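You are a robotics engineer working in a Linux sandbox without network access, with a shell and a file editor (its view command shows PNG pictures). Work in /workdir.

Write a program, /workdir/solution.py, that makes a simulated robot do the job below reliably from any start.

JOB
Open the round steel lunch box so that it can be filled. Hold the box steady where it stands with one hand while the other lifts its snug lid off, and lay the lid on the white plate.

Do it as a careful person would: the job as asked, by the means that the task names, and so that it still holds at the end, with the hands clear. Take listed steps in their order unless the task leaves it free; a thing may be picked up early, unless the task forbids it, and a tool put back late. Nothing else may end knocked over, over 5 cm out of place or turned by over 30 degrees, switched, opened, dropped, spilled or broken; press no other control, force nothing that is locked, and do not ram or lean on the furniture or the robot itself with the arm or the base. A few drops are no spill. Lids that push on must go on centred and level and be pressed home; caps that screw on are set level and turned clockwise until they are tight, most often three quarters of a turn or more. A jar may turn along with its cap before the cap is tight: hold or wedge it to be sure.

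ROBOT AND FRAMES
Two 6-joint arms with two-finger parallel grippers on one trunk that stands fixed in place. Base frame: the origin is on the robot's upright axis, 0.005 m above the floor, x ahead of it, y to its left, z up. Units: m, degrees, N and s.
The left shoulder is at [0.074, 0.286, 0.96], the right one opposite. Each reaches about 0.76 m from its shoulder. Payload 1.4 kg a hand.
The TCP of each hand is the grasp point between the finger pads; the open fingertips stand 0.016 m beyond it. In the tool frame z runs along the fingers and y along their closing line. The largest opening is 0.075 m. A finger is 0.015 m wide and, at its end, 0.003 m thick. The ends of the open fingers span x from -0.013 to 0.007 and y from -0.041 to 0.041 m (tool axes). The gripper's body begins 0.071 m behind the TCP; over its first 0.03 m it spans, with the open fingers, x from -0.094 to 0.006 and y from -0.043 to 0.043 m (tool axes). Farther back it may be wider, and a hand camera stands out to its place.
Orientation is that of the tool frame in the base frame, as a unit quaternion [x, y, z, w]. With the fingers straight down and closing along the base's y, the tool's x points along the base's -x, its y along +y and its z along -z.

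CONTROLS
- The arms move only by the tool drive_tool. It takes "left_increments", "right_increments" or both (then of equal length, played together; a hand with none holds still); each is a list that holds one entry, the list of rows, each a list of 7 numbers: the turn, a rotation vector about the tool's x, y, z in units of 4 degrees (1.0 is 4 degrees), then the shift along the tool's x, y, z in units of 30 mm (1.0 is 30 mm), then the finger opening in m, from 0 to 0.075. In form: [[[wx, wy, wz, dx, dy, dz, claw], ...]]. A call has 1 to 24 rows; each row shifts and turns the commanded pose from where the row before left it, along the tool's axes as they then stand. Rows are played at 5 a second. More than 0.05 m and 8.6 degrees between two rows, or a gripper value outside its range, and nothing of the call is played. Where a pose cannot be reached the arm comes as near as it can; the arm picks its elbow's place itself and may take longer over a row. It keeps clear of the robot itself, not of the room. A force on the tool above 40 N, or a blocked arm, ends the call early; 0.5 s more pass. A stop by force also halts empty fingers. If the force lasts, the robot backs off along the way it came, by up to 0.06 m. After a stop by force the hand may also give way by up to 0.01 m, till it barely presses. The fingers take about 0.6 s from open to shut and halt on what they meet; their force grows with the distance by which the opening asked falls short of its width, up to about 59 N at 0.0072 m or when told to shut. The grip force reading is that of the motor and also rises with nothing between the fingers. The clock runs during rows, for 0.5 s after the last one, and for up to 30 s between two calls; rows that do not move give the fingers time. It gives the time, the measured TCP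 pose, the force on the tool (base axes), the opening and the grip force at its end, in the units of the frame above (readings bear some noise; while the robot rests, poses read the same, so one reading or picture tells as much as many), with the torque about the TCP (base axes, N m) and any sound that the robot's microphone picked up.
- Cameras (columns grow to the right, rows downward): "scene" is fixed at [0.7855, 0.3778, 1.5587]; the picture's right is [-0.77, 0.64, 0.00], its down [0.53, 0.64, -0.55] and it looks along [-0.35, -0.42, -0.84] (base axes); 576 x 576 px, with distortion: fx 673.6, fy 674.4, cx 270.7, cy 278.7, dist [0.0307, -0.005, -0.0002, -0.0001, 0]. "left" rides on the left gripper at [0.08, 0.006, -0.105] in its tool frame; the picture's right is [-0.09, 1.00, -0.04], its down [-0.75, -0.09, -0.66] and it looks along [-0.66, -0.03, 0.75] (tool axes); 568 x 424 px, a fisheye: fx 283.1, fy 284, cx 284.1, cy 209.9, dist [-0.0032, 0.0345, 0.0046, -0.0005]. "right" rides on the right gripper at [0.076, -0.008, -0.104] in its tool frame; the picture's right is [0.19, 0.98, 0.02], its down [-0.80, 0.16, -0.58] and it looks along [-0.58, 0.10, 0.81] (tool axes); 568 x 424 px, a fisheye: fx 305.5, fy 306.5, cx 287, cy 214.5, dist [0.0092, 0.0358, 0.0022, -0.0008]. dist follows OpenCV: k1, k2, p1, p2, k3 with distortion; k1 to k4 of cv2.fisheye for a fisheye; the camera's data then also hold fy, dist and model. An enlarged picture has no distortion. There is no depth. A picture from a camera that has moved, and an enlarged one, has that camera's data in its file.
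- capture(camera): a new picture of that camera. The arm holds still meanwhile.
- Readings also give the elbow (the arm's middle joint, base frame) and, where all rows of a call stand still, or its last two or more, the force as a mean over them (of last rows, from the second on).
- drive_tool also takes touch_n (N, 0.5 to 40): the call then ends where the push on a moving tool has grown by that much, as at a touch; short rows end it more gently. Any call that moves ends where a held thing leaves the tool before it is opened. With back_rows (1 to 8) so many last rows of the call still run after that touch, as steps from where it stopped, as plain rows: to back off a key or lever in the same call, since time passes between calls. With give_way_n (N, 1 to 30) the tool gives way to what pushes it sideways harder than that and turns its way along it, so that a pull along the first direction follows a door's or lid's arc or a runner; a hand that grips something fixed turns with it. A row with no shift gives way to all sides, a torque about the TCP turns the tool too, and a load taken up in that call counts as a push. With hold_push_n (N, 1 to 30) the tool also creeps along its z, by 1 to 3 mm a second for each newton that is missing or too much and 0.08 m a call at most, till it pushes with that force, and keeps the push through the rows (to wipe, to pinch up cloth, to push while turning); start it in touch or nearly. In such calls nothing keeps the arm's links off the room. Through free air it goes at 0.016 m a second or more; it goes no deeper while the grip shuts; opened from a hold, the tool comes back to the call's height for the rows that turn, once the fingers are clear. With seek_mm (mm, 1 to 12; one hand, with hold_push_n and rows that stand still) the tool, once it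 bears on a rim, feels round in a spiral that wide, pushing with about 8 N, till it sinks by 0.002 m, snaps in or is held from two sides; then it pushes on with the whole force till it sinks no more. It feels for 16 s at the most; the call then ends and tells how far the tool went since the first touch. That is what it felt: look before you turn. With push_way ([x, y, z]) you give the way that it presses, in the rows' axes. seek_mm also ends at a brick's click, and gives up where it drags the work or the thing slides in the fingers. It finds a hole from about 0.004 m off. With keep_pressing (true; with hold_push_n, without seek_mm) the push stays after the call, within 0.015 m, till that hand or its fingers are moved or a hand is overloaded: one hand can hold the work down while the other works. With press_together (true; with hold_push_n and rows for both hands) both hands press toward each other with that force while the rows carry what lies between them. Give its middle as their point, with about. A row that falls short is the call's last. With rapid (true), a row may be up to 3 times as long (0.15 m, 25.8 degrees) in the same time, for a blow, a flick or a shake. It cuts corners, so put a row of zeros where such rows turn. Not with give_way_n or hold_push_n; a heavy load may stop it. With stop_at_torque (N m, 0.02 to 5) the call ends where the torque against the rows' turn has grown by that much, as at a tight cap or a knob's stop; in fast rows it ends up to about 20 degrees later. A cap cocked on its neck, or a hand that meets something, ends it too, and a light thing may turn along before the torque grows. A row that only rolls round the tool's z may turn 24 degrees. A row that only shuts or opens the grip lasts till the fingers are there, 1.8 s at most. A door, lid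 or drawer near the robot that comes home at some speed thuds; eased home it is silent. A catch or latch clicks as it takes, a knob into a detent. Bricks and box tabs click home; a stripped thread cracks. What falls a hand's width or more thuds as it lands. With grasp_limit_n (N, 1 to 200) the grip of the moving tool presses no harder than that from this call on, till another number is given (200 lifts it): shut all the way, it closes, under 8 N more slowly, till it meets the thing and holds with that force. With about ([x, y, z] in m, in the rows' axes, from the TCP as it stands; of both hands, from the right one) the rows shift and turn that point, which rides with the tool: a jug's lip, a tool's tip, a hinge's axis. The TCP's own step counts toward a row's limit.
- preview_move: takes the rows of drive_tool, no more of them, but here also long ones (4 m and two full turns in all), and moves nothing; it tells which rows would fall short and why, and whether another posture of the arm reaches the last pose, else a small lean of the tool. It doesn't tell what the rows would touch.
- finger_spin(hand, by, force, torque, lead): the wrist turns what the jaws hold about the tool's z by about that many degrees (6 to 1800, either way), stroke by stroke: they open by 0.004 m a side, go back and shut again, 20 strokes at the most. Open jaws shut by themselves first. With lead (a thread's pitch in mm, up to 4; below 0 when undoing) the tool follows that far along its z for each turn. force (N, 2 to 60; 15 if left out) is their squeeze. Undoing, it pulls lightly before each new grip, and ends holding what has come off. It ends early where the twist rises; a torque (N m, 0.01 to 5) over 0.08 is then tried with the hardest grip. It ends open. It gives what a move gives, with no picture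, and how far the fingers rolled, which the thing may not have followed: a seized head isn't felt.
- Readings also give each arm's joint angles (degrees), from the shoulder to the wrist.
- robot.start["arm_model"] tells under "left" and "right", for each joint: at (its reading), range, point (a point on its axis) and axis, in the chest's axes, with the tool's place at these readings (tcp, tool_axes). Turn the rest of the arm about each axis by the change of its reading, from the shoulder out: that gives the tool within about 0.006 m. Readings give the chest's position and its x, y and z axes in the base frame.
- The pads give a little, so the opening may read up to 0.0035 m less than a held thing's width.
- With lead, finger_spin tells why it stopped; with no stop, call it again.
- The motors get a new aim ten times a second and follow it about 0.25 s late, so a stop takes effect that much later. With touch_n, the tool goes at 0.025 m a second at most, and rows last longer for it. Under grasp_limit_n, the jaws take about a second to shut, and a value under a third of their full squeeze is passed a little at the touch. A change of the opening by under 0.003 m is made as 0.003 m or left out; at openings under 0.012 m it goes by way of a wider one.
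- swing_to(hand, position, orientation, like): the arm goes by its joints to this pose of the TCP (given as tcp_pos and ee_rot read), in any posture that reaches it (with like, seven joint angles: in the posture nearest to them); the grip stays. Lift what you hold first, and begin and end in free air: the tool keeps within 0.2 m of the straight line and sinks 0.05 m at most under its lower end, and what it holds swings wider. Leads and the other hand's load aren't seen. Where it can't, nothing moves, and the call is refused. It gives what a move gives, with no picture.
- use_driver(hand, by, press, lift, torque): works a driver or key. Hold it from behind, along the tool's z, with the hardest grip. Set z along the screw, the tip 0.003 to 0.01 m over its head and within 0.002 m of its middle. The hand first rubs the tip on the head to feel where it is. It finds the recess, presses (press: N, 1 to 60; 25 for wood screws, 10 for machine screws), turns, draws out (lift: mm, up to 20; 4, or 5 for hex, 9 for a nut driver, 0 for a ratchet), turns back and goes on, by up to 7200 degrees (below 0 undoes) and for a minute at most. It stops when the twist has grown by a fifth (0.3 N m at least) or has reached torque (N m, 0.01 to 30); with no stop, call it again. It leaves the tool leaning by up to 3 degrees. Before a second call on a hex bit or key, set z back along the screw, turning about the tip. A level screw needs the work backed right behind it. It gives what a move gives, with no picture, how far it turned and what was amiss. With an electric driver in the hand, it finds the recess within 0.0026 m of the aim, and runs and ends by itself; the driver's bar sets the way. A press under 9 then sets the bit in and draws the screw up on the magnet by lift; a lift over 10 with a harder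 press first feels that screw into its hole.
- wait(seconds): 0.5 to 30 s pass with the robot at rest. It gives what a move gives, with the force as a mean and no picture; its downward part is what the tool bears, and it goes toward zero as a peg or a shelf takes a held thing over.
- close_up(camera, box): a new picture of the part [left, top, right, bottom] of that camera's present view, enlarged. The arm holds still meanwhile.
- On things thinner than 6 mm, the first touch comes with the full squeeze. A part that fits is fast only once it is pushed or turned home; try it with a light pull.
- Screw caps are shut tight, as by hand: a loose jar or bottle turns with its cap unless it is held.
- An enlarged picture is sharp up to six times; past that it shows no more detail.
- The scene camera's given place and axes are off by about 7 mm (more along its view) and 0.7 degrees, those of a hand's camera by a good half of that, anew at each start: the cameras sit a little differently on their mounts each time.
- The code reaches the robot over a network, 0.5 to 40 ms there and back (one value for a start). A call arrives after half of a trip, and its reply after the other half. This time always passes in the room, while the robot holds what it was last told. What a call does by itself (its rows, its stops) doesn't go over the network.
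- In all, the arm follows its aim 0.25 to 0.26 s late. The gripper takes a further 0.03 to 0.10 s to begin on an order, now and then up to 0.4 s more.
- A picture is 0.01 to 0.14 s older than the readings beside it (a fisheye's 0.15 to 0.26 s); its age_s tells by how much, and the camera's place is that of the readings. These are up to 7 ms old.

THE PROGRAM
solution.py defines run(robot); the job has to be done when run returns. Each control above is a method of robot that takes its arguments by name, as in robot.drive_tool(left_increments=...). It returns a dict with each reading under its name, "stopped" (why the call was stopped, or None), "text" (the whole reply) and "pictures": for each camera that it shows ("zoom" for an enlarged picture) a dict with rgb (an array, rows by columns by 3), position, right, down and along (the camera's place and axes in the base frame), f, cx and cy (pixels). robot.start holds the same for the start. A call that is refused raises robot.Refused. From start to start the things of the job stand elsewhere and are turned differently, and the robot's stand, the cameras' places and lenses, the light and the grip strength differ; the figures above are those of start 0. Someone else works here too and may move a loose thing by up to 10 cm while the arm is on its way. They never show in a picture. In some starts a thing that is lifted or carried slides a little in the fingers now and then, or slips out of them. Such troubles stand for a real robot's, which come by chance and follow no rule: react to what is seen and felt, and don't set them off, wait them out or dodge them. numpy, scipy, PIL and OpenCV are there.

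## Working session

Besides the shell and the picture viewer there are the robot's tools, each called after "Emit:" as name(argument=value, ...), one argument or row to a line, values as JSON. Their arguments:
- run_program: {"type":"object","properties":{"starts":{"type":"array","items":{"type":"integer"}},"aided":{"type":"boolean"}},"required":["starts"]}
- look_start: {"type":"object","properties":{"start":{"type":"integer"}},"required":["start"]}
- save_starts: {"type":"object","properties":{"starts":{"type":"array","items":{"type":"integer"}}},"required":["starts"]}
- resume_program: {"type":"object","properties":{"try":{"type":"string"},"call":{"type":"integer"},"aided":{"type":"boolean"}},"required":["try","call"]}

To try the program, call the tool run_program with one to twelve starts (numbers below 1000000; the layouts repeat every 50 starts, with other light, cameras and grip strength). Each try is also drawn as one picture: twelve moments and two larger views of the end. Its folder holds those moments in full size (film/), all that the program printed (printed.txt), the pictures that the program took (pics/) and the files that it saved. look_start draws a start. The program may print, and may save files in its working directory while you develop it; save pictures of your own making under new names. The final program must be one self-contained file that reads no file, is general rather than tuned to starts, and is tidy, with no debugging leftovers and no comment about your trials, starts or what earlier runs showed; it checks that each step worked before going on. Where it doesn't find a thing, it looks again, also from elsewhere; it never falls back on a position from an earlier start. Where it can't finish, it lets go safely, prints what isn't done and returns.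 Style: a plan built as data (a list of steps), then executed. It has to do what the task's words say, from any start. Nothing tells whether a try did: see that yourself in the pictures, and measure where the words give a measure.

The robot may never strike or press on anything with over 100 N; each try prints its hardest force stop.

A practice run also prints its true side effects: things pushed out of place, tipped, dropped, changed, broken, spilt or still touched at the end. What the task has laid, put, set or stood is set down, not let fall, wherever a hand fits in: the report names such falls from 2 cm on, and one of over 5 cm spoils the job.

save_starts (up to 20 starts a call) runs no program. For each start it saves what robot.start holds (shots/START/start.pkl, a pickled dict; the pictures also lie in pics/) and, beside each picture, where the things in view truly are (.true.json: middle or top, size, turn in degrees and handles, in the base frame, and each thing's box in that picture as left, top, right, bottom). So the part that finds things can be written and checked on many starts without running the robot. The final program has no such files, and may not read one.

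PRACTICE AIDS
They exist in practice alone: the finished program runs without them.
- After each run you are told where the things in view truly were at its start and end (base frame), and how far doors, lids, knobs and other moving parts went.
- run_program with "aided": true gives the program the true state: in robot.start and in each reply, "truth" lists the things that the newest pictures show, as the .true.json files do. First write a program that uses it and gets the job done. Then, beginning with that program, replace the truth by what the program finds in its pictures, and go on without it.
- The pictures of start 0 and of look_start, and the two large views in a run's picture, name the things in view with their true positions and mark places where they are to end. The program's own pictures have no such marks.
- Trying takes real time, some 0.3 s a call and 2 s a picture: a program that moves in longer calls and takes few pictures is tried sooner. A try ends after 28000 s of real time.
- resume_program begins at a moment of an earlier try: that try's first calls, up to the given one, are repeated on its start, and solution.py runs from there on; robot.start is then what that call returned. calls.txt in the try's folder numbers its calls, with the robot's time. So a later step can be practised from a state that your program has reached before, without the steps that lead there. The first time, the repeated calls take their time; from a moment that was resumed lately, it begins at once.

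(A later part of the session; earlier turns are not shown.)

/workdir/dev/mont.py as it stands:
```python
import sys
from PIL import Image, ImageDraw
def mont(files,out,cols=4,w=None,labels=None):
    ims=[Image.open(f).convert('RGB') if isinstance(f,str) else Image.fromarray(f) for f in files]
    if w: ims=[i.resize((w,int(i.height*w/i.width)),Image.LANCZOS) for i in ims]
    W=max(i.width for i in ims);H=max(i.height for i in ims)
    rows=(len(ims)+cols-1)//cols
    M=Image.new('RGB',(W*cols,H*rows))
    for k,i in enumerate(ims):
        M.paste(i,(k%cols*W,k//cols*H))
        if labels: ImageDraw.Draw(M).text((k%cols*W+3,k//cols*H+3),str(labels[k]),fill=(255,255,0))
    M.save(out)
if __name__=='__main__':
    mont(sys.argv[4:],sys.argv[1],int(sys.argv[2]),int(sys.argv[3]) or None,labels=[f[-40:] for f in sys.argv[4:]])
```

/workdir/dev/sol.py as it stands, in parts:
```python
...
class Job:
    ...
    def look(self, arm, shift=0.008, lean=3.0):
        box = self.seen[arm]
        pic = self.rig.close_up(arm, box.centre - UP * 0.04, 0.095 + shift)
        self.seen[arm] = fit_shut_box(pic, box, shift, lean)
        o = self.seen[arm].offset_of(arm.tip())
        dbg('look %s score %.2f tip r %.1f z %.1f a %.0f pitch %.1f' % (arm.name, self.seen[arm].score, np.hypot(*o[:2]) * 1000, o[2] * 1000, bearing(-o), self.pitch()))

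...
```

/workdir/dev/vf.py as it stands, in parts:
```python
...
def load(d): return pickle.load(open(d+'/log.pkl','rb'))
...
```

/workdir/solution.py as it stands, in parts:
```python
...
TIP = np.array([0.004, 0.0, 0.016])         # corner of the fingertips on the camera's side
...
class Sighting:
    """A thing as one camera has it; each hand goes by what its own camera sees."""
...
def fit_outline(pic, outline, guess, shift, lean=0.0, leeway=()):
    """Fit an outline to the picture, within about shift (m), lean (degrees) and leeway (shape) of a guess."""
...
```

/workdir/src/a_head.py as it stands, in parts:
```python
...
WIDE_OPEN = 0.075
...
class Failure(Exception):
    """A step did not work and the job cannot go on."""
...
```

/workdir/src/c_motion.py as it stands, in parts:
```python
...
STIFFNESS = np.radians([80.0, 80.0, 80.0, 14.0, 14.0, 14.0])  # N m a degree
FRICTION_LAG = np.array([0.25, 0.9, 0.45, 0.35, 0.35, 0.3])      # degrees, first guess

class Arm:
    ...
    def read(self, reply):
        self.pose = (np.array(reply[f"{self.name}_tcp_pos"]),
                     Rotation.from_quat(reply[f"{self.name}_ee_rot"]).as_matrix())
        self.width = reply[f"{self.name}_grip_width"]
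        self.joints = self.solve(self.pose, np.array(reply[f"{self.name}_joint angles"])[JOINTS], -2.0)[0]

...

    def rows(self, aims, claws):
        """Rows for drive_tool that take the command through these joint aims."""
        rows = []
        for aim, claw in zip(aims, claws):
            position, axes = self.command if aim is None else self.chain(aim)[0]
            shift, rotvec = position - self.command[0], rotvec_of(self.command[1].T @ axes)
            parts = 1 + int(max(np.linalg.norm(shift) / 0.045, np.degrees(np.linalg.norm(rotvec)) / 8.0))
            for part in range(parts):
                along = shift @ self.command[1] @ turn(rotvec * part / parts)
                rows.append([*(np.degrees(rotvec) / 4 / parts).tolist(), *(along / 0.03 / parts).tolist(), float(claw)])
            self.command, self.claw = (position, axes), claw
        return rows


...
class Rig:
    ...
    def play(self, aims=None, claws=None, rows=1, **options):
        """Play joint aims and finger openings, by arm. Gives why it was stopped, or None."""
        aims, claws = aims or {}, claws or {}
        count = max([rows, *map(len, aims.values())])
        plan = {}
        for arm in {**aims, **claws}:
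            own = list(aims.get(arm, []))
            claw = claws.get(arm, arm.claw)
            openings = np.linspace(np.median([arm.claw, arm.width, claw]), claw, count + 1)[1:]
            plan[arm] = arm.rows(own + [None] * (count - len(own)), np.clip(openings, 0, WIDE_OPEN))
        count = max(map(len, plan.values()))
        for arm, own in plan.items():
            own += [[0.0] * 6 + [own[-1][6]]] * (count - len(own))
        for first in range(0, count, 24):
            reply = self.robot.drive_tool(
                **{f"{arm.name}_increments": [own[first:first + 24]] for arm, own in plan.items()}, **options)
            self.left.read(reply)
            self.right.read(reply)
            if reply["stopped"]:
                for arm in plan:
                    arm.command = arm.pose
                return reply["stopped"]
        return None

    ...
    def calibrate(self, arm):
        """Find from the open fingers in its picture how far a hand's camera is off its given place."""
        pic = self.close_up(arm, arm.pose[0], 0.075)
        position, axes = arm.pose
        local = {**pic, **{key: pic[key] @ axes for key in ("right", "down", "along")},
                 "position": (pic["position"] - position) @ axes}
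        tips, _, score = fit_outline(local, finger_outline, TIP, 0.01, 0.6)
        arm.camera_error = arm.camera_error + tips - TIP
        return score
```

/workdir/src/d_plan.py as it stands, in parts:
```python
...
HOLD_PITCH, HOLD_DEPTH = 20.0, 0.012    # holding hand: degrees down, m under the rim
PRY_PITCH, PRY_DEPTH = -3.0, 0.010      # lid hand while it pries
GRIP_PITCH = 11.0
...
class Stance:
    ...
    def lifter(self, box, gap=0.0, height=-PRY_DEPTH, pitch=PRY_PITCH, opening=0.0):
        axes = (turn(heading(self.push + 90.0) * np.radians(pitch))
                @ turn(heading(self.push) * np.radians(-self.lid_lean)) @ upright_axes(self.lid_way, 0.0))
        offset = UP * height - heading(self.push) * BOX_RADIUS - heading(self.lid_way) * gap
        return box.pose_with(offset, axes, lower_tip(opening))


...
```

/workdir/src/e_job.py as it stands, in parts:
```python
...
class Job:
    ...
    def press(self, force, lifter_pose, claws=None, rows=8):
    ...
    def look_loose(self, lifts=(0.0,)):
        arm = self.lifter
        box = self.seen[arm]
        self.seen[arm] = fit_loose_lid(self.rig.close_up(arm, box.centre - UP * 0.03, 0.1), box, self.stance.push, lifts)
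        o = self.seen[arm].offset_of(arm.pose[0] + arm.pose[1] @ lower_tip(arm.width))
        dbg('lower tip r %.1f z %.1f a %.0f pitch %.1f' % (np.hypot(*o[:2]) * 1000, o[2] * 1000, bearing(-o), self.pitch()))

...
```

```bash
cd /workdir && cat src/e_job.py; cat dev/mk.sh dev/tp.sh dev/tr.sh dev/wrap.py dev/vf.py
```

```text
# ------------------------------------------------------------------- the job

DRAW_OUT = 0.022
PLATE_DEPTH = 0.013


class Job:
    def __init__(self, robot):
        self.rig = Rig(robot)
        self.lifter, self.holder = self.rig.left, self.rig.right
        self.seen = {}

    def survey(self):
        pics = self.rig.robot.start["pictures"]
        pic = pics["scene"]
        self.plate, _ = spot_plate(pic, grid(*WORK_AREA, USUAL_TABLE_HEIGHT + PLATE_HEIGHT, 0.004))
        places = grid(*WORK_AREA, USUAL_TABLE_HEIGHT + BOX_HEIGHT, 0.003)
        self.box, _ = spot_lid(pic, box_outline, places[apart(places, self.plate) > 0.12])
        self.bottle = find_bottle(pics.values(), USUAL_TABLE_HEIGHT)
        fit_outline(self.rig.close_up(None, self.box - UP * 0.04, 0.11), box_outline, Sighting(self.box), 0.015)
        fit_outline(self.rig.close_up(None, self.plate, 0.14), plate_outline, Sighting(self.plate), 0.015)
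        self.stance, _ = choose_stance(self.lifter, self.holder, self.box, self.bottle)
        dbg(self.stance)

    def hover(self):
        box = Sighting(self.box)
        poses = {self.lifter: self.stance.lifter(box, 0.05, HOVER, 10.0), self.holder: self.stance.holder(box, 0.05, HOVER)}
        self.rig.play({arm: arm.lead(arm.sweep_to(posture(arm, pose)[0])) for arm, pose in poses.items()},
                      dict.fromkeys(poses, WIDE_OPEN))
        for arm in poses:
            self.rig.calibrate(arm)
        self.seen[self.lifter] = box
        self.look(self.lifter, 0.035, 6.0)
        self.seen[self.holder] = Sighting(self.seen[self.lifter].centre)

    def look(self, arm, shift=0.008, lean=3.0):
        box = self.seen[arm]
        pic = self.rig.close_up(arm, box.centre - UP * 0.04, 0.095 + shift)
        self.seen[arm] = fit_shut_box(pic, box, shift, lean)
        o = self.seen[arm].offset_of(arm.tip())
        dbg('look %s score %.2f tip r %.1f z %.1f a %.0f pitch %.1f' % (arm.name, self.seen[arm].score, np.hypot(*o[:2]) * 1000, o[2] * 1000, bearing(-o), self.pitch()))

    def pitch(self):
        box = self.seen[self.lifter]
        outward = unit(flat(box.offset_of(self.lifter.tip())))
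        return np.degrees(np.arcsin(self.lifter.pose[1][:, 1] @ turn(box.tilt) @ outward))

    def both(self, gap):
        return {self.lifter: self.stance.lifter(self.seen[self.lifter], gap),
                self.holder: self.stance.holder(self.seen[self.holder], gap)}

    def close_in(self):
        self.rig.reach(self.both(STAND_OFF), {self.holder: WIDE_OPEN, self.lifter: 0.0}, speed=0.08, within=0.005)
        self.look(self.holder, 0.03, 7.0)
        self.look(self.lifter, 0.015, 4.0)
        self.rig.reach(self.both(0.01), within=0.002)
        self.look(self.holder)
        self.look(self.lifter)
        self.rig.glide(self.both(0.0), speed=0.02, free=False)

    def press(self, force, lifter_pose, claws=None, rows=8):
        aims = {}
        poses = {self.lifter: lifter_pose, self.holder: self.rest[self.holder]}
        for (arm, pose), sign in zip(poses.items(), (1, -1)):
            now = arm.solve(arm.command, arm.joints, -20.0)[0]
            aim = (arm.solve(pose, arm.joints)[0] + arm.lag.mean(0)
                   + arm.strain(sign * force * heading(self.stance.push), self.seen[arm].centre - UP * 0.011))
            aims[arm] = np.linspace(now, aim, rows + 1)[1:]
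        return self.rig.play(aims, claws)

    def pry(self):
        force = 28.0
        self.rest = self.both(0.0)
        box = self.seen[self.lifter]
        self.press(force, self.rest[self.lifter])
        self.rig.play(claws={self.holder: WIDE_OPEN - 0.003})
        self.look(self.holder)
        pitch = PRY_PITCH
        for _ in range(3):
            self.look(self.lifter, 0.012, 5.0)
            if abs(self.pitch() - PRY_PITCH) < 1.0:
                break
            pitch += PRY_PITCH - self.pitch()
            self.press(force, self.stance.lifter(box, pitch=pitch), rows=4)
        depth = -self.seen[self.lifter].offset_of(self.lifter.tip())[2]
        spread = depth + 0.007
        self.press(force, self.stance.lifter(box, 0.0, 0.006 - PRY_DEPTH, pitch, spread), {self.lifter: spread})
        self.look_loose((0.0, 0.005, 0.01))
        self.press(force, self.stance.lifter(box, pitch=pitch), {self.lifter: 0.0, self.holder: WIDE_OPEN})
        self.press(1.5, self.stance.lifter(box, pitch=pitch))
        self.seen[self.lifter] = box

    def look_loose(self, lifts=(0.0,)):
        arm = self.lifter
        box = self.seen[arm]
        self.seen[arm] = fit_loose_lid(self.rig.close_up(arm, box.centre - UP * 0.03, 0.1), box, self.stance.push, lifts)
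        o = self.seen[arm].offset_of(arm.pose[0] + arm.pose[1] @ lower_tip(arm.width))
        dbg('lower tip r %.1f z %.1f a %.0f pitch %.1f' % (np.hypot(*o[:2]) * 1000, o[2] * 1000, bearing(-o), self.pitch()))

    def at_lid(self, gap, height, opening):
        st = self.stance
        return self.seen[self.lifter].pose_with(-heading(st.push) * (BOX_RADIUS + gap) + UP * height,
                                                turn(heading(st.push + 90) * np.radians(GRIP_PITCH)) @ upright_axes(st.lid_way, 0.0), lower_tip(opening))

    def draw_out(self):
        arm, st = self.lifter, self.stance
        self.rig.glide({arm: st.lifter(self.seen[arm], 0.02)}, free=False)
        self.rig.reach({arm: self.at_lid(0.012, -0.007, 0.07)}, {arm: 0.07}, within=0.003)
        self.look_loose()
        self.rig.glide({arm: self.at_lid(-0.003, -0.007, 0.07)}, speed=0.02, free=False)
        self.look_loose()
        self.rig.play(claws={arm: 0.034}, rows=10)
        self.look_loose((0.0, 0.005, 0.01, 0.015))

    def grip_lid(self):
        arm = self.lifter
        self.rig.glide({arm: self.at_lid(-0.025, 0.01, 0.034)}, speed=0.02, free=False)
        self.look_loose((0.005, 0.01, 0.015))
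        self.rig.play(claws={arm: 0.0}, rows=6)
        self.lid = (self.seen[arm].centre + np.r_[self.seen[arm].shape[:2], 0.01] - arm.pose[0]) @ arm.pose[1]
        self.lid[1] = LID_EDGE / 2 + 0.001

    def lift_off(self):
        arm, st = self.lifter, self.stance
        self.rig.glide({arm: self.at_lid(0.0, 0.06, LID_EDGE)}, speed=0.03)
        c = arm.pose[0] + arm.pose[1] @ self.lid
        fit_outline(self.rig.close_up(arm, c, 0.09), lid_outline, Sighting(c, np.cross(UP, -arm.pose[1][:, 1])), 0.012, 4.0)
        arm = self.holder
        self.rig.glide({arm: st.holder(self.seen[arm], STAND_OFF)}, {arm: WIDE_OPEN}, free=False)
        self.rig.glide({arm: st.holder(self.seen[arm], 0.07, HOVER)}, speed=0.1)
        if self.lifter.width < 0.005:
            raise Failure("no lid")

    def lay_down(self):
        arm = self.lifter
        way = -35.0
        plate = Sighting(self.plate + self.seen[arm].centre - self.box, self.seen[arm].tilt)
        far_edge = self.lid + [0.0, 0.0, LID_RADIUS]

        def above(height):
            return plate.pose_with(heading(way) * LID_RADIUS + UP * (height - PLATE_DEPTH), upright_axes(way, 22.0), far_edge)

        self.rig.glide({arm: above(0.11)}, speed=0.08)
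        for height, shift in ((0.035, 0.03), (0.0, 0.01)):
            pic = self.rig.close_up(arm, plate.centre, 0.14)
            plate = fit_outline(pic, plate_outline, plate, shift, 4.0)
            self.rig.glide({arm: above(height)}, speed=0.04, free=height > 0)
        self.rig.close_up(arm, plate.centre, 0.14)
        near = flat(plate.offset_of(above(0)[0] + above(0)[1] @ lower_tip(LID_EDGE))) - heading(way) * 0.012
        for back, height in ((0.0, 0.005), (0.025, 0.007), (0.06, 0.09)):
            pose = plate.pose_with(near - heading(way) * back + UP * (height - PLATE_DEPTH), upright_axes(way, 42.0), lower_tip(0.05))
            self.rig.glide({arm: pose}, {arm: 0.05}, speed=0.03, free=False)
            self.rig.close_up(arm, plate.centre, 0.14)
        self.rig.close_up(None, self.plate, 0.14)


def run(robot):
    job = Job(robot)
    for step in (job.survey, job.hover, job.close_in, job.pry, job.draw_out, job.grip_lid, job.lift_off, job.lay_down):
        step()
#!/bin/bash
cd /workdir; cat src/[a-e]_*.py > dev/sol.py
if [ "$1" = dev ]; then cat dev/sol.py dev/wrap.py > solution.py; fi
if [ "$1" = final ]; then cp dev/sol.py solution.py; fi
#!/bin/bash
# compact picture lines: tp.sh RUN PATTERN
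/workdir/dev/tr.sh $1 "$2" L | grep -vE "^[0-9]+ [^ ]+ t[0-9]+ L[^S]*$" | sed -E 's/ left / /; s/\/look[_a-z]*//; s/fit ([a-z]+) [^ ]+ moved [^ ]+ tilt [^s]*shape/\1/; s/ y-?[0-9]+ t([0-9]+)$/ t\1/; s/lower tip //;s/PIC /#/' | tr '\n' '~' | sed -E 's/~ +/ | /g' | tr '~' '\n'
#!/bin/bash
# tr.sh RUN PATTERN
for d in $(ls -d /workdir/runs/$(printf %03d ${1%s*})_start$( [[ $1 == *s* ]] && echo ${1#*s} || echo '*') | sort -V); do echo "== ${d##*/}"; awk -v p="$2" '/^[0-9]/{on=($2~p)} on' $d/trace.txt | grep -v "fit box" | sed -E 's/stopped in row/STOP/; s/; the commanded.*//' | ( [ "$3" = L ] && sed -E 's/\| R [^S]*//' || cat ) | cut -c1-150; done


# ===== development wrapper =====
import pickle as _pk, inspect as _ins, traceback as _tb
np.set_printoptions(precision=3,suppress=True,linewidth=160)
_f=lambda v,k=1000:','.join(f'{x*k:.0f}' for x in v)
class _Spy:
    def __init__(s,r):
        s._r=r;s.start=r.start;s.Refused=r.Refused;s.log=[];s.truth={};s.last=r.start;s.out=open('trace.txt','w');s.n=0;s._note(r.start)
    def _note(s,r):
        for t in r.get('truth') or []: s.truth[t['name']]=t
    def things(s):
        return ' '.join(f"{n.split()[-1]} {_f(t['centre'])} y{t['yaw']:.0f} t{t['tilt']}" for n,t in s.truth.items() if 'lunch' in n)
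    def __getattr__(s,name):
        def call(**kw):
            r=getattr(s._r,name)(**kw);s._note(r);s.n+=1
            tag='/'.join([f.function for f in _ins.stack(0)[1:8] if f.function not in('play','glide','reach','overview','close_up','_pl','run','_run','<module>','call','carry_out','_run_code','_run_module_as_main','<lambda>','<listcomp>')][:2][::-1])
            if name in('capture','close_up'):
                pic=list(r['pictures'].values())[0];pic['_i']=len(s.log)
                s.log.append(dict(tag=tag,cam=kw['camera'],pic=pic,truth=dict(s.truth),fits=[],read={k:v for k,v in s.last.items() if k not in('pictures','text','truth','arm_model')}))
                print(s.n,tag,'PIC',len(s.log)-1,kw['camera'],s.things(),file=s.out,flush=True)
            elif 'clock' in r:
                s.last=r
                print(s.n,tag,f"t{r['clock']:.0f}",' | '.join(f"{h[0].upper()} {_f(r[h+'_tcp_pos'])} F {_f(r[h+'_contact_force'],1)} w{r[h+'_grip_width']*1000:.1f} g{r[h+'_grip_force']:.0f}" for h in('left','right')),r['stopped'] or '',file=s.out,flush=True)
                if r['stopped']: print('  [stop]',s.n,tag,r['stopped'][:90])
            return r
        return call
_depth=[0]
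def _wrapfit(name):
    f=globals()[name]
    def g(pic,*a,**k):
        _depth[0]+=1
        try: r=f(pic,*a,**k)
        finally: _depth[0]-=1
        if '_i' in pic and not _depth[0]:
            o,kw,guess={'fit_shut_box':lambda:('box_outline',{},a[0]),'fit_loose_lid':lambda:('loose_outline',{'way':a[1]},a[0]),'fit_outline':lambda:(a[0].__name__,{},a[1])}[name]()
            if o!='finger_outline': _spy.log[pic['_i']]['fits'].append((o,kw,vars(guess),vars(r)))
            print('     fit',o[:-8],_f(r.centre),'moved',_f(r.centre-guess.centre),'tilt',np.degrees(r.tilt[:2]).round(1),'shape',_f(r.shape),'score %.2f'%r.score,file=_spy.out,flush=True)
        return r
    globals()[name]=g
for _n in('fit_outline','fit_shut_box','fit_loose_lid'): _wrapfit(_n)
_play=Rig.play;_J=[]
def _pl(self,aims=None,claws=None,*a,**k):
    q0={arm:arm.joints.copy() for arm in (aims or {})}
    r=_play(self,aims,claws,*a,**k)
    for arm in q0: _J.append((_spy.n,arm.name,q0[arm],np.array(aims[arm]),arm.joints.copy(),r))
    return r
Rig.play=_pl
def dbg(*a): print('     ',*a,file=_spy.out,flush=True)
_run=run
def run(robot):
    global _spy
    _spy=_Spy(robot)
    try: _run(_spy)
    except Exception: print(_tb.format_exc()[-900:])
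    _pk.dump(_spy.log,open('log.pkl','wb'));_pk.dump(_J,open('j.pkl','wb'))
import sys,pickle,glob,os
sys.path.insert(0,os.path.dirname(__file__))
from mont import mont
import sol
from sol import *
def draw(e,fits=None):
    pic=e['pic'];im=pic['rgb'].copy()
    for name,kw,g,r in (e['fits'] if fits is None else fits)[-2:]:
        c,t,s=r['centre'],r['tilt'],r['score']
        A=turn(t)
        for P,_,_ in getattr(sol,name)((pic['position']-c)@A,np.zeros(3),12,*r['shape'],**kw):
            for u in project(pic,P@A.T+c):
                if np.abs(u).max()<3000: cv2.circle(im,(int(round(u[0])),int(round(u[1]))),2,(0,255,0),-1)
        cv2.putText(im,'%.2f'%s,(5,50),0,0.8,(0,255,255),2)
    return im
def runs(r):
    n,_,st=r.partition('s')
    return sorted(glob.glob(f'/workdir/runs/{int(n):03d}_start{st or "*"}'),key=lambda d:int(d.split('start')[-1]))
def load(d): return pickle.load(open(d+'/log.pkl','rb'))
if __name__=='__main__':
    # vf.py cols width 14s7:1,2 14:tag
    ims=[];lab=[]
    for a in sys.argv[3:]:
        rs,idx=a.split(':')
        for d in runs(rs):
            L=load(d)
            I=[]
            for k in (idx.split(',') if idx else map(str,range(len(L)))):
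                if k.lstrip('-').isdigit(): I.append(int(k))
                else:
                    t,_,n=k.partition('#'); m=[i for i,e in enumerate(L) if t in e['tag']]
                    I+= m if not n else m[int(n):][:1]
            for i in I:
                if i<len(L): ims.append(draw(L[i]));lab.append(f"{d.split('/')[-1]}:{i} {L[i]['tag']}")
    mont(ims,'/workdir/dev/m1.png',int(sys.argv[1]),int(sys.argv[2]),labels=lab)
```

```bash
cd /workdir && python3 - <<'E'
p='src/c_motion.py'
s=open(p).read()
s=s.replace("""        tips, _, score = fit_outline(local, finger_outline, TIP, 0.01, 0.6)
        arm.camera_error = arm.camera_error + tips - TIP
        return score
""","""        tips = fit_outline(local, finger_outline, Sighting(TIP), 0.01, 0.6)
        arm.camera_error = arm.camera_error + tips.centre - TIP
        return tips.score
""")
open(p,'w').write(s)
E
bash dev/mk.sh dev; python3 -c "import ast;ast.parse(open('solution.py').read())"
```

```text
(no output)
```

Emit:
run_program(
  starts=[7],
  aided=true,
)

```text
start 7: the program ran to its end; ended at 51 s after 40 calls; force stops 0; side effects: none; picture: runs/022_start7/film.png
truly, at the start (base frame, m): steel lunch box middle [0.533, 0.045, 0.804], turned 81.0 degrees; snack plate middle [0.491, 0.248, 0.763], turned 5.0 degrees; lunch box lid middle [0.533, 0.045, 0.862], turned 81.0 degrees
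truly, at the end (base frame, m): steel lunch box middle [0.543, 0.082, 0.804], turned 88.0 degrees; snack plate middle [0.491, 0.248, 0.763], turned 5.0 degrees; lunch box lid middle [0.543, 0.082, 0.861], turned 88.0 degrees; nozzle cap middle [0.747, 0.087, 0.941], turned 36.0 degrees; ketchup bottle middle [0.747, 0.087, 0.834], turned 36.0 degrees; jar cap middle [0.811, 0.196, 0.827], turned 25.0 degrees; jar cap middle [0.831, 0.061, 0.827], turned 150.0 degrees; chilli flakes jar middle [0.811, 0.196, 0.785], turned 25.0 degrees; oregano jar middle [0.831, 0.061, 0.785], turned 150.0 degrees; fork middle [0.88, 0.151, 0.838], turned 144.0 degrees; spoon middle [0.9, 0.108, 0.838], turned -95.0 degrees; cutlery holder middle [0.903, 0.135, 0.811], turned 5.0 degrees; spoon middle [0.927, 0.146, 0.838], turned 25.0 degrees
  [stop] 37 lift_off stopped in row 6 (left hand): the held thing left the tool; the commanded pose is now the 
Traceback (most recent call last):
  File "solution.py", line 886, in run
    try: _run(_spy)
         ~~~~^^^^^^
  File "solution.py", line 832, in run
    step()
    ~~~~^^
  File "solution.py", line 804, in lift_off
    raise Failure("no lid")
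<run_path>.Failure: no lid
```

```bash
cd /workdir && dev/tr.sh 22 'pry|draw|grip|lift|lay'; python3 dev/vf.py 4 400 22:pry#-1,draw,grip,lift
```

```text
== 022_start7
17 pry/press t21 L 533,110,841 F 3,24,-1 w0.0 g42 | R 525,1,852 F 3,-22,-1 w75.1 g0 
18 pry t22 L 535,110,841 F 2,24,1 w0.0 g42 | R 526,1,851 F 1,-21,-1 w73.4 g7 
19 pry/look PIC 9 right box 535,45,804 y76 t0 lid 535,45,862 y76 t0
      look right score 0.50 tip r 42.7 z -24.2 a 90 pitch -3.6
20 pry/look PIC 10 left box 535,45,804 y76 t0 lid 535,45,862 y76 t0
      look left score 0.48 tip r 54.6 z -8.4 a -97 pitch -4.3
21 pry/press t24 L 536,110,841 F 2,24,-2 w0.0 g42 | R 526,1,851 F 0,-22,-0 w73.4 g7 
22 pry/look PIC 11 left box 535,45,804 y75 t0 lid 535,45,862 y75 t0
      look left score 0.49 tip r 54.6 z -8.4 a -98 pitch -3.5
23 pry/press t27 L 538,109,845 F 5,22,-4 w13.6 g0 | R 526,0,849 F 0,-22,0 w73.4 g8 
24 pry/look_loose PIC 12 left box 534,45,806 y71 t2 lid 534,42,863 y71 t2
     fit loose 530,37,851 moved -0,-3,1 tilt [ 3.7 -0.5] shape -1,2,-0 score 0.44
      lower tip r 54.9 z -15.6 a -100 pitch -6.8
25 pry/press t30 L 538,107,845 F -3,22,3 w0.0 g40 | R 526,-0,848 F 2,-22,-1 w73.4 g9 
26 pry/press t33 L 536,116,843 F -1,1,2 w0.0 g40 | R 527,-8,847 F -2,-1,0 w75.1 g0 
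27 draw_out t34 L 525,138,836 F 3,0,-1 w0.0 g40 | R 527,-8,847 F -1,-1,-0 w75.1 g0 
28 draw_out t35 L 532,123,879 F 2,-0,-4 w70.0 g0 | R 527,-8,848 F -1,-1,-0 w75.1 g0 
29 draw_out/look_loose PIC 13 left box 533,44,804 y73 t0 lid 533,44,861 y73 t0
     fit loose 532,45,853 moved -3,-3,3 tilt [-0.  -0.5] shape 0,-0,-1 score 0.42
      lower tip r 69.1 z -11.5 a -91 pitch 11.0
30 draw_out t37 L 530,109,880 F 1,1,-3 w70.0 g0 | R 527,-8,848 F -0,-1,0 w75.1 g0 
31 draw_out/look_loose PIC 14 left box 533,44,804 y73 t0 lid 533,45,861 y73 t0
     fit loose 532,45,851 moved 0,0,-1 tilt [-0.2 -0.3] shape 2,-1,-1 score 0.42
      lower tip r 54.7 z -8.3 a -89 pitch 11.1
32 draw_out t40 L 531,110,878 F -0,1,-3 w34.3 g0 | R 528,-9,848 F -1,-1,-0 w75.1 g0 
33 draw_out/look_loose PIC 15 left box 534,45,807 y72 t3 lid 534,42,864 y72 t3
     fit loose 533,44,854 moved 0,-1,2 tilt [ 2.  -0.9] shape 3,-3,0 score 0.40
      lower tip r 53.5 z 2.4 a -90 pitch 9.5
34 grip_lid t43 L 538,100,883 F -4,5,-1 w34.3 g0 | R 532,-15,848 F -1,-3,-1 w75.1 g0 
35 grip_lid/look_loose PIC 16 left box 538,40,810 y69 t6 lid 539,34,866 y69 t6
     fit loose 538,34,855 moved 6,-9,1 tilt [5.4 0.8] shape 0,1,12 score 0.33
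      lower tip r 54.2 z 2.7 a -93 pitch 8.0
36 grip_lid t46 L 538,97,883 F -2,4,0 w9.2 g42 | R 532,-16,847 F -2,-4,-0 w75.1 g1 
37 lift_off t48 L 538,98,920 F -1,-0,-3 w0.0 g42 | R 528,-9,848 F -1,-1,0 w75.1 g0 STOP 6 (left hand): the held thing left the tool
38 lift_off PIC 17 left box 542,83,809 y84 t5 lid 545,88,866 y84 t5
     fit lid 542,35,907 moved 6,-2,10 tilt [19.8  2.2] shape  score 0.25
39 lift_off t49 L 538,98,920 F -0,-1,-1 w0.0 g42 | R 526,-41,846 F 6,2,-3 w75.1 g0 
40 lift_off t50 L 538,98,920 F -0,0,1 w0.0 g42 | R 523,-79,934 F -1,2,-2 w75.1 g0 
```

View /workdir/dev/m1.png

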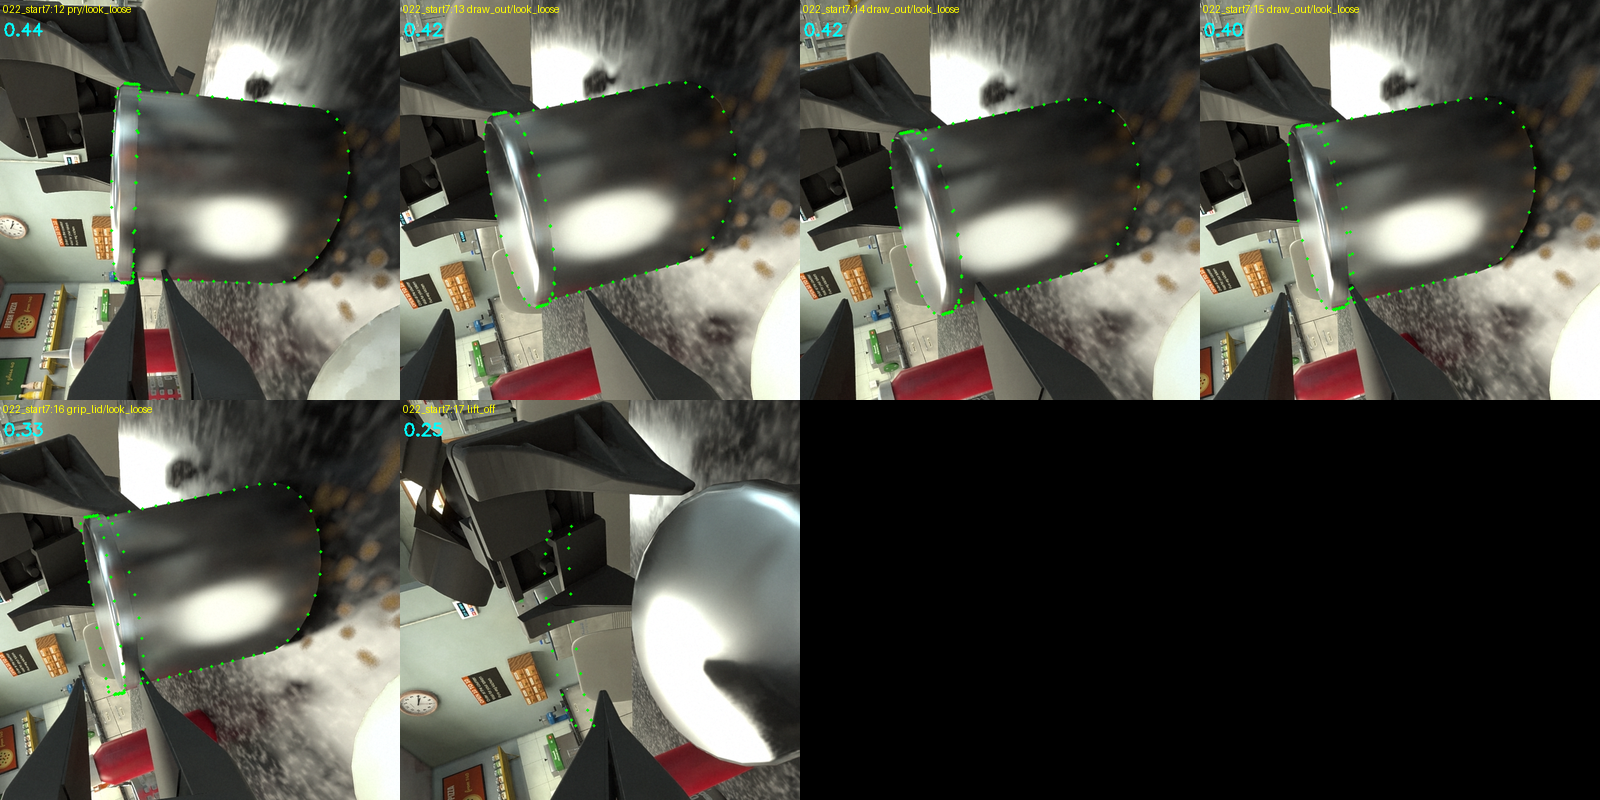

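```bash
cd /workdir && ls runs; dev/tr.sh 21 'pry' | cut -c1-140; grep -n "def pry" -A32 runs/021_start7/solution.py 2>/dev/null | head -60; ls runs/021_start7
```

```text
003_start1
004_start0
005_start0
006_start0
007_start0
008_start0
009_start0
010_start0
011_start0
014_start0
014_start11
014_start22
014_start7
015_start0
016_start0
016_start22
016_start7
017_start0
017_start22
017_start7
018_start0
018_start11
018_start22
018_start7
019_start0
019_start11
019_start7
020_start0
020_start11
020_start3
021_start0
021_start11
021_start7
022_start7
== 021_start0
== 021_start7
== 021_start11
743:    def pry(self):
744-        force = 28.0
745-        self.rest = self.both(0.0)
746-        box = self.seen[self.lifter]
747-        self.press(force, self.rest[self.lifter])
748-        self.rig.play(claws={self.holder: WIDE_OPEN - 0.003})
749-        self.look(self.holder)
750-        pitch = PRY_PITCH
751-        for _ in range(3):
752-            self.look(self.lifter, 0.012, 5.0)
753-            if abs(self.pitch() - PRY_PITCH) < 1.0:
754-                break
755-            pitch += PRY_PITCH - self.pitch()
756-            self.press(force, self.stance.lifter(box, pitch=pitch), rows=4)
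757-        depth = -self.seen[self.lifter].offset_of(self.lifter.tip())[2]
758-        spread = depth + 0.007
759-        self.press(force, self.stance.lifter(box, 0.0, 0.006 - PRY_DEPTH, pitch, spread), {self.lifter: spread})
760-        self.look_loose((0.0, 0.005, 0.01))
761-        self.press(force, self.stance.lifter(box, pitch=pitch), {self.lifter: 0.0, self.holder: WIDE_OPEN})
762-        self.press(1.5, self.stance.lifter(box, pitch=pitch))
763-        self.seen[self.lifter] = box
764-
765-    def look_loose(self, lifts=(0.0,)):
766-        arm = self.lifter
767-        box = self.seen[arm]
768-        self.seen[arm] = fit_loose_lid(self.rig.close_up(arm, box.centre - UP * 0.03, 0.1), box, self.stance.push, lifts)
769-        o = self.seen[arm].offset_of(arm.pose[0] + arm.pose[1] @ lower_tip(arm.width))
770-        dbg('lower tip r %.1f z %.1f a %.0f pitch %.1f' % (np.hypot(*o[:2]) * 1000, o[2] * 1000, bearing(-o), self.pitch()))
771-
772-    def at_lid(self, gap, height, opening):
773-        st = self.stance
774-        return self.seen[self.lifter].pose_with(-heading(st.push) * (BOX_RADIUS + gap) + UP * height,
775-                                                turn(heading(st.push + 90) * np.radians(GRIP_PITCH)) @ upright_axes(st.lid_way, 0.0), lower_tip(opening))
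calls.txt
film
film.png
j.pkl
log.pkl
pics
printed.txt
solution.py
trace.txt
```

```bash
cd /workdir && dev/tr.sh 19s7 'pry' | cut -c1-140; grep -n "def pry" -A30 runs/019_start7/solution.py | cut -c1-170| head -40; python3 - <<'E'
import pickle
L=pickle.load(open('/workdir/runs/022_start7/log.pkl','rb'))
print(L[12]['truth']['lunch box lid'])
E
tail -5 runs/022_start7/calls.txt | cut -c1-300
```

```text
== 019_start7
17 pry/press t20 L 529,111,839 F 2,18,-2 w0.0 g42 | R 524,-3,852 F -3,-16,-1 w75.1 g0 
18 pry t22 L 526,108,839 F 1,18,-1 w0.0 g42 | R 528,-4,852 F 0,-18,0 w73.1 g14 
19 pry/look PIC 9 right box 536,42,804 y89 t0 lid 536,42,862 y89 t0
      look right score 0.49 tip r 43.3 z -23.1 a 90 pitch -1.6
20 pry/look PIC 10 left box 536,42,804 y89 t0 lid 536,42,862 y89 t0
      look left score 0.48 tip r 53.7 z -10.6 a -83 pitch -1.2
21 pry/press t24 L 526,108,838 F -3,17,2 w0.0 g42 | R 528,-4,852 F 2,-17,0 w73.1 g14 
22 pry/look PIC 11 left box 536,42,804 y89 t0 lid 536,42,862 y89 t0
      look left score 0.49 tip r 49.4 z -10.5 a -84 pitch -3.4
23 pry/press t27 L 526,108,846 F 2,17,-4 w20.4 g0 | R 528,-5,852 F 2,-17,-0 w73.1 g14 
24 pry/press t29 L 527,106,855 F 1,16,-5 w26.2 g1 | R 529,-5,852 F 4,-16,0 w73.1 g15 
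25 pry PIC 12 left box 537,41,804 y89 t0 lid 538,36,869 y89 t9
26 pry t30 L 526,105,855 F 0,16,-2 w26.2 g0 | R 529,-4,852 F 2,-16,-1 w75.1 g0 
27 pry/press t33 L 531,112,855 F 2,0,-2 w26.2 g0 | R 532,-11,850 F -4,-1,1 w75.1 g0 
28 pry PIC 13 left box 538,41,804 y89 t0 lid 539,35,869 y88 t9
29 pry t34 L 518,112,850 F 4,0,-4 w26.2 g0 | R 532,-11,850 F -0,1,-0 w75.1 g0 
30 pry PIC 14 left box 538,41,804 y89 t0 lid 534,37,867 y94 t6
31 pry t36 L 510,136,850 F 5,-1,-4 w26.2 g0 | R 532,-11,850 F -0,-0,-1 w75.1 g0 
32 pry/look_loose PIC 15 left box 538,41,804 y89 t0 lid 533,40,861 y96 t0
     fit lid_outline 560,47,857 moved 26,1,8 tilt [ 3.8 -0.3] score 0.33
     fit body_outline 539,43,858 moved -22,-4,0 tilt [ 0.2 -0.1] score 0.47
      lid offset 22,4,-0 true -5,-1,57
      way -65.0
718:    def pry(self):
719-        force = 20.0
720-        self.rest = self.both(0.0)
721-        box = self.seen[self.lifter]
722-        self.press(force, self.rest[self.lifter])
723-        self.rig.play(claws={self.holder: WIDE_OPEN - 0.003})
724-        self.look(self.holder)
725-        pitch = PRY_PITCH
726-        for _ in range(3):
727-            self.look(self.lifter, 0.012, 5.0)
728-            if abs(self.pitch() - PRY_PITCH) < 1.0:
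729-                break
730-            pitch += PRY_PITCH - self.pitch()
731-            self.press(force, self.stance.lifter(box, pitch=pitch), rows=4)
732-        depth = -self.seen[self.lifter].offset_of(self.lifter.tip())[2]
733-        spread = depth + 0.009
734-        self.press(force, self.stance.lifter(box, 0.0, 0.006 - PRY_DEPTH, pitch, spread), {self.lifter: spread})
735-        spread += 0.008
736-        pitch += 12
737-        self.press(force, self.stance.lifter(box, 0.0, 0.004 - PRY_DEPTH, pitch, spread), {self.lifter: spread})
738-        snap = lambda: self.rig.close_up(self.lifter, box.centre - UP * 0.04, 0.1)
739-        snap()
740-        self.rig.play(claws={self.holder: WIDE_OPEN})
741-        self.press(1.0, self.stance.lifter(box, 0.0, -PRY_DEPTH, pitch, spread))
742-        snap()
743-        self.seen[self.lifter] = box
744-        arm = self.lifter
745-        self.rig.glide({arm: (arm.pose[0] + heading(self.stance.push - 90) * 0.012 - UP * 0.004, arm.pose[1])}, speed=0.02, free=False)
746-        snap()
747-        self.rig.glide({arm: (arm.pose[0] - heading(self.stance.lid_way) * 0.025, arm.pose[1])}, speed=0.02, free=False)
748-        self.look_loose()
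{'name': 'lunch box lid', 'centre': [0.534, 0.042, 0.863], 'size': [0.114, 0.114, 0.014], 'yaw': 71.0, 'tilt': 2, 'foot_top_z': [0.854, 0.873]}
36 46.3 s drive_tool
37 47.8 s drive_tool
38 47.8 s close_up
39 49.0 s drive_tool
40 50.5 s drive_tool
```

```bash
cd /workdir && python3 - <<'E'
p='src/c_motion.py'
s=open(p).read()
s=s.replace("""            claw = claws.get(arm, arm.claw)
            openings = np.linspace(np.median([arm.claw, arm.width, claw]), claw, count + 1)[1:]
            plan[arm] = arm.rows(own + [None] * (count - len(own)), np.clip(openings, 0, WIDE_OPEN))
""","""            plan[arm] = arm.rows(own + [None] * (count - len(own)), arm.openings(claws.get(arm, arm.claw), count))
""")
s=s.replace('''    def rows(self, aims, claws):''','''    def openings(self, claw, count):
        """Finger openings for so many rows, in steps no smaller than the gripper can make."""
        steps = np.clip(abs(claw - self.claw) // CLAW_STEP, 1, count)
        return self.claw + (claw - self.claw) * np.ceil(np.arange(1, count + 1) * steps / count) / steps

    def rows(self, aims, claws):''')
s=s.replace("float(claw)])","float(np.clip(claw, 0, WIDE_OPEN))])")
s=s.replace("FRICTION_LAG = np","CLAW_STEP = 0.0031\nFRICTION_LAG = np")
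open(p,'w').write(s)
p='src/d_plan.py'
s=open(p).read()
s=s.replace("PRY_PITCH, PRY_DEPTH = -3.0, 0.010 ","PRY_PITCH, PRY_DEPTH = -3.0, 0.008 ")
open(p,'w').write(s)
p='src/e_job.py'
s=open(p).read()
s=s.replace("""        spread = depth + 0.007
        self.press(force, self.stance.lifter(box, 0.0, 0.006 - PRY_DEPTH, pitch, spread), {self.lifter: spread})
        self.look_loose((0.0, 0.005, 0.01))
""","""        for spread in np.arange(1, 6) * 0.0033:
            self.press(force, self.stance.lifter(box, 0.0, 0.002 - PRY_DEPTH, pitch, spread), {self.lifter: spread}, rows=3)
            self.look_loose((0.0, 0.005))
        raise Failure("x")
""")
open(p,'w').write(s)
E
bash dev/mk.sh dev
```

```text
(no output)
```

Emit:
run_program(
  starts=[7,0,11],
  aided=true,
)

```text
start 7: the program ran to its end; ended at 30 s after 29 calls; force stops 0; side effects: tiffin is still touched; tiffin/cap is still touched; picture: runs/023_start7/film.png
truly, at the start (base frame, m): steel lunch box middle [0.533, 0.045, 0.804], turned 81.0 degrees; snack plate middle [0.491, 0.248, 0.763], turned 5.0 degrees; lunch box lid middle [0.533, 0.045, 0.862], turned 81.0 degrees
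truly, at the end (base frame, m): steel lunch box middle [0.534, 0.044, 0.804], turned 82.0 degrees; snack plate middle [0.491, 0.248, 0.763], turned 5.0 degrees; lunch box lid middle [0.535, 0.044, 0.867], turned 81.0 degrees; ketchup bottle middle [0.747, 0.087, 0.834], turned 36.0 degrees; nozzle cap middle [0.747, 0.087, 0.941], turned 36.0 degrees; jar cap middle [0.811, 0.196, 0.827], turned 25.0 degrees; chilli flakes jar middle [0.811, 0.196, 0.785], turned 25.0 degrees; jar cap middle [0.831, 0.061, 0.827], turned 150.0 degrees; oregano jar middle [0.831, 0.061, 0.785], turned 150.0 degrees; fork middle [0.88, 0.151, 0.838], turned 144.0 degrees; spoon middle [0.9, 0.108, 0.838], turned -95.0 degrees; cutlery holder middle [0.903, 0.135, 0.811], turned 5.0 degrees; spoon middle [0.927, 0.146, 0.838], turned 25.0 degrees
Traceback (most recent call last):
  File "solution.py", line 891, in run
    try: _run(_spy)
         ~~~~^^^^^^
  File "solution.py", line 837, in run
    step()
    ~~~~^^
  File "solution.py", line 765, in pry
    raise Failure("x")
<run_path>.Failure: x

start 0: the program ran to its end; ended at 30 s after 29 calls; force stops 0; side effects: tiffin is still touched; tiffin/cap is still touched; picture: runs/023_start0/film.png
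truly, at the start (base frame, m): steel lunch box middle [0.601, -0.083, 0.79], turned -58.0 degrees; snack plate middle [0.572, 0.115, 0.749], turned -5.0 degrees; lunch box lid middle [0.601, -0.083, 0.848], turned -58.0 degrees
truly, at the end (base frame, m): steel lunch box middle [0.602, -0.087, 0.79], turned -58.0 degrees; snack plate middle [0.572, 0.115, 0.749], turned -5.0 degrees; lunch box lid middle [0.602, -0.088, 0.851], turned -58.0 degrees; ketchup bottle middle [0.832, -0.095, 0.82], turned 19.0 degrees; nozzle cap middle [0.832, -0.095, 0.927], turned 19.0 degrees; jar cap middle [0.875, -0.168, 0.813], turned 170.0 degrees; oregano jar middle [0.875, -0.168, 0.771], turned 170.0 degrees; jar cap middle [0.893, 0.005, 0.813], turned 48.0 degrees; chilli flakes jar middle [0.893, 0.005, 0.771], turned 48.0 degrees; spoon middle [0.943, -0.104, 0.823], turned -134.0 degrees; fork middle [0.954, -0.057, 0.824], turned 106.0 degrees; cutlery holder middle [0.962, -0.084, 0.797], turned -34.0 degrees; spoon middle [0.988, -0.091, 0.823], turned -14.0 degrees; fan of folded napkins middle [1.047, -0.051, 0.8], turned 85.0 degrees
Traceback (most recent call last):
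  File "solution.py", line 891, in run
    try: _run(_spy)
         ~~~~^^^^^^
  File "solution.py", line 837, in run
    step()
    ~~~~^^
  File "solution.py", line 765, in pry
    raise Failure("x")
<run_path>.Failure: x

start 11: the program ran to its end; ended at 36 s after 33 calls; force stops 0; side effects: tiffin is still touched; tiffin/cap is still touched; picture: runs/023_start11/film.png
truly, at the start (base frame, m): steel lunch box middle [0.717, -0.053, 0.799], turned 0.0 degrees; snack plate middle [0.614, 0.139, 0.759], turned -4.0 degrees
truly, at the end (base frame, m): steel lunch box middle [0.717, -0.052, 0.799], turned -1.0 degrees; snack plate middle [0.614, 0.139, 0.759], turned -4.0 degrees; lunch box lid middle [0.717, -0.052, 0.857], turned -1.0 degrees; ketchup bottle middle [0.758, 0.058, 0.829], turned -2.0 degrees; nozzle cap middle [0.758, 0.058, 0.936], turned -2.0 degrees; jar cap middle [0.824, 0.001, 0.823], turned -122.0 degrees; oregano jar middle [0.824, 0.001, 0.78], turned -122.0 degrees; jar cap middle [0.86, 0.139, 0.823], turned 61.0 degrees; chilli flakes jar middle [0.86, 0.139, 0.78], turned 61.0 degrees; fork middle [0.92, 0.057, 0.833], turned 149.0 degrees; spoon middle [0.944, 0.015, 0.833], turned -90.0 degrees; cutlery holder middle [0.944, 0.042, 0.807], turned 10.0 degrees; spoon middle [0.968, 0.056, 0.833], turned 30.0 degrees; fan of folded napkins middle [1.026, 0.094, 0.81], turned 91.0 degrees; napkin holder middle [1.034, 0.071, 0.79], turned 91.0 degrees; fan of folded napkins middle [1.042, 0.048, 0.815], turned 91.0 degrees
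Traceback (most recent call last):
  File "solution.py", line 891, in run
    try: _run(_spy)
         ~~~~^^^^^^
  File "solution.py", line 837, in run
    step()
    ~~~~^^
  File "solution.py", line 765, in pry
    raise Failure("x")
<run_path>.Failure: x
```

```bash
cd /workdir && cat > dev/tq.sh <<'E'
#!/bin/bash
# compact lines with drives: tq.sh RUN PATTERN
/workdir/dev/tr.sh $1 "$2" L | sed -E 's/ left / /; s/\/look[_a-z]*//; s/fit ([a-z]+) [^ ]+ moved [^ ]+ tilt [^s]*shape/\1/; s/ y-?[0-9]+ t([0-9]+)/ t\1/g; s/lower tip //;s/^[0-9]+ [^ ]+ PIC /  #/; s/^([0-9]+) [a-z_]+\/([a-z_]+) t[0-9]+/\1 \2/; s/score //; s/look //' | tr '\n' '~' | sed -E 's/ *~ +/ | /g' | tr '~' '\n'
E
chmod +x dev/tq.sh; dev/tq.sh 23 pry
```

```text
== 023_start0
16 press L 598,-24,825 F -1,26,1 w0.0 g42 
17 pry t21 L 598,-24,825 F -0,26,0 w0.0 g41 | #9 right box 601,-87,790 t0 lid 601,-87,848 t0 | right 0.49 tip r 41.9 z -25.7 a 86 pitch -3.2 | #10 box 601,-87,790 t0 lid 601,-87,848 t0 | 0.59 tip r 56.8 z -12.3 a -94 pitch -3.3
20 press L 598,-25,827 F 0,25,0 w3.8 g0 | #11 box 601,-87,790 t0 lid 601,-87,848 t0 | loose -0,0,-1 0.58 | r 56.3 z -12.7 a -94 pitch -3.5
22 press L 598,-24,829 F 9,23,-4 w5.6 g0 | #12 box 601,-87,790 t0 lid 601,-87,848 t0 | loose -0,1,-1 0.56 | r 56.0 z -12.4 a -94 pitch -3.5
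24 press L 598,-24,830 F 6,24,-3 w9.0 g0 | #13 box 601,-87,790 t0 lid 601,-87,848 t0 | loose -0,0,-1 0.51 | r 56.5 z -12.6 a -94 pitch -3.7
26 press L 598,-24,832 F 10,23,-4 w12.8 g0 | #14 box 602,-87,790 t0 lid 602,-88,850 t1 | loose -0,0,-1 0.48 | r 56.0 z -12.6 a -93 pitch -2.3
28 press L 597,-25,834 F 9,22,-5 w16.7 g0 | #15 box 602,-87,790 t0 lid 602,-88,851 t3 | loose 1,-2,-1 0.47 | r 56.1 z -12.8 a -93 pitch -2.9
== 023_start7
16 press L 530,110,844 F 0,24,-2 w0.0 g41 
17 pry t21 L 530,110,844 F 1,24,-1 w0.0 g42 | #9 right box 533,45,804 t0 lid 533,44,862 t0 | right 0.52 tip r 43.0 z -23.3 a 88 pitch -2.1 | #10 box 533,45,804 t0 lid 533,44,862 t0 | 0.48 tip r 54.1 z -6.2 a -91 pitch -3.4
20 press L 530,110,846 F 1,24,-2 w3.7 g0 | #11 box 534,45,805 t1 lid 534,44,864 t1 | loose -1,1,-1 0.44 | r 55.1 z -7.8 a -90 pitch -5.2
22 press L 530,110,846 F 2,24,-3 w7.1 g0 | #12 box 534,44,804 t0 lid 534,44,864 t1 | loose 0,-1,-1 0.48 | r 54.1 z -7.5 a -90 pitch -3.8
24 press L 531,110,847 F 1,24,-2 w9.9 g0 | #13 box 534,44,804 t0 lid 535,44,865 t3 | loose 1,-1,6 0.48 | r 53.8 z -7.7 a -91 pitch -2.6
26 press L 531,110,848 F 2,24,-2 w12.9 g0 | #14 box 534,44,804 t0 lid 535,44,866 t5 | loose -0,1,-1 0.43 | r 54.2 z -8.1 a -91 pitch -3.4
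28 press L 531,110,850 F 3,24,-3 w16.7 g0 | #15 box 534,44,804 t0 lid 535,44,867 t6 | loose -0,3,4 0.39 | r 54.1 z -8.0 a -91 pitch -3.5
== 023_start11
18 press L 696,5,846 F 3,19,-1 w0.0 g39 
19 pry t24 L 698,6,846 F 3,19,-3 w0.0 g39 | #9 right box 717,-53,800 t0 lid 717,-53,858 t0 | right 0.50 tip r 42.9 z -21.2 a 71 pitch -3.2 | #10 box 717,-53,800 t0 lid 717,-53,858 t0 | 0.48 tip r 55.6 z -7.1 a -83 pitch -4.5
22 press L 699,6,846 F 7,17,-2 w0.0 g39 | #11 box 717,-53,800 t0 lid 717,-53,858 t0 | 0.49 tip r 55.9 z -7.0 a -83 pitch -3.5
24 press L 700,6,847 F 1,19,-3 w3.8 g0 | #12 box 717,-53,800 t0 lid 717,-53,857 t0 | loose 0,-0,-1 0.37 | r 55.9 z -9.0 a -84 pitch -3.7
26 press L 700,6,847 F -9,21,3 w5.3 g0 | #13 box 717,-53,800 t0 lid 717,-53,857 t0 | loose 1,-1,-1 0.39 | r 55.4 z -9.2 a -84 pitch -3.1
28 press L 700,7,847 F 9,16,-5 w8.4 g0 | #14 box 717,-52,799 t0 lid 717,-52,857 t0 | loose 1,-2,-0 0.39 | r 55.3 z -10.7 a -85 pitch -2.5
30 press L 700,7,846 F 6,16,-5 w12.2 g0 | #15 box 717,-52,799 t0 lid 717,-52,857 t0 | loose 1,-1,-0 0.41 | r 55.7 z -14.9 a -85 pitch -2.5
32 press L 700,7,844 F 8,16,-5 w15.6 g0 | #16 box 717,-52,799 t0 lid 717,-52,857 t0 | loose -0,-0,-1 0.42 | r 55.7 z -18.4 a -85 pitch -2.4
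```

```bash
cd /workdir && sed -i 's/    except Exception: print(_tb.format_exc()\[-900:\])/    except Failure as e: print("FAILURE",e)\n    except Exception: print(_tb.format_exc()[-700:])/' dev/wrap.py && python3 dev/vf.py 3 540 23s7:10,14,15 23s0:10,14,15
```

```text
(no output)
```

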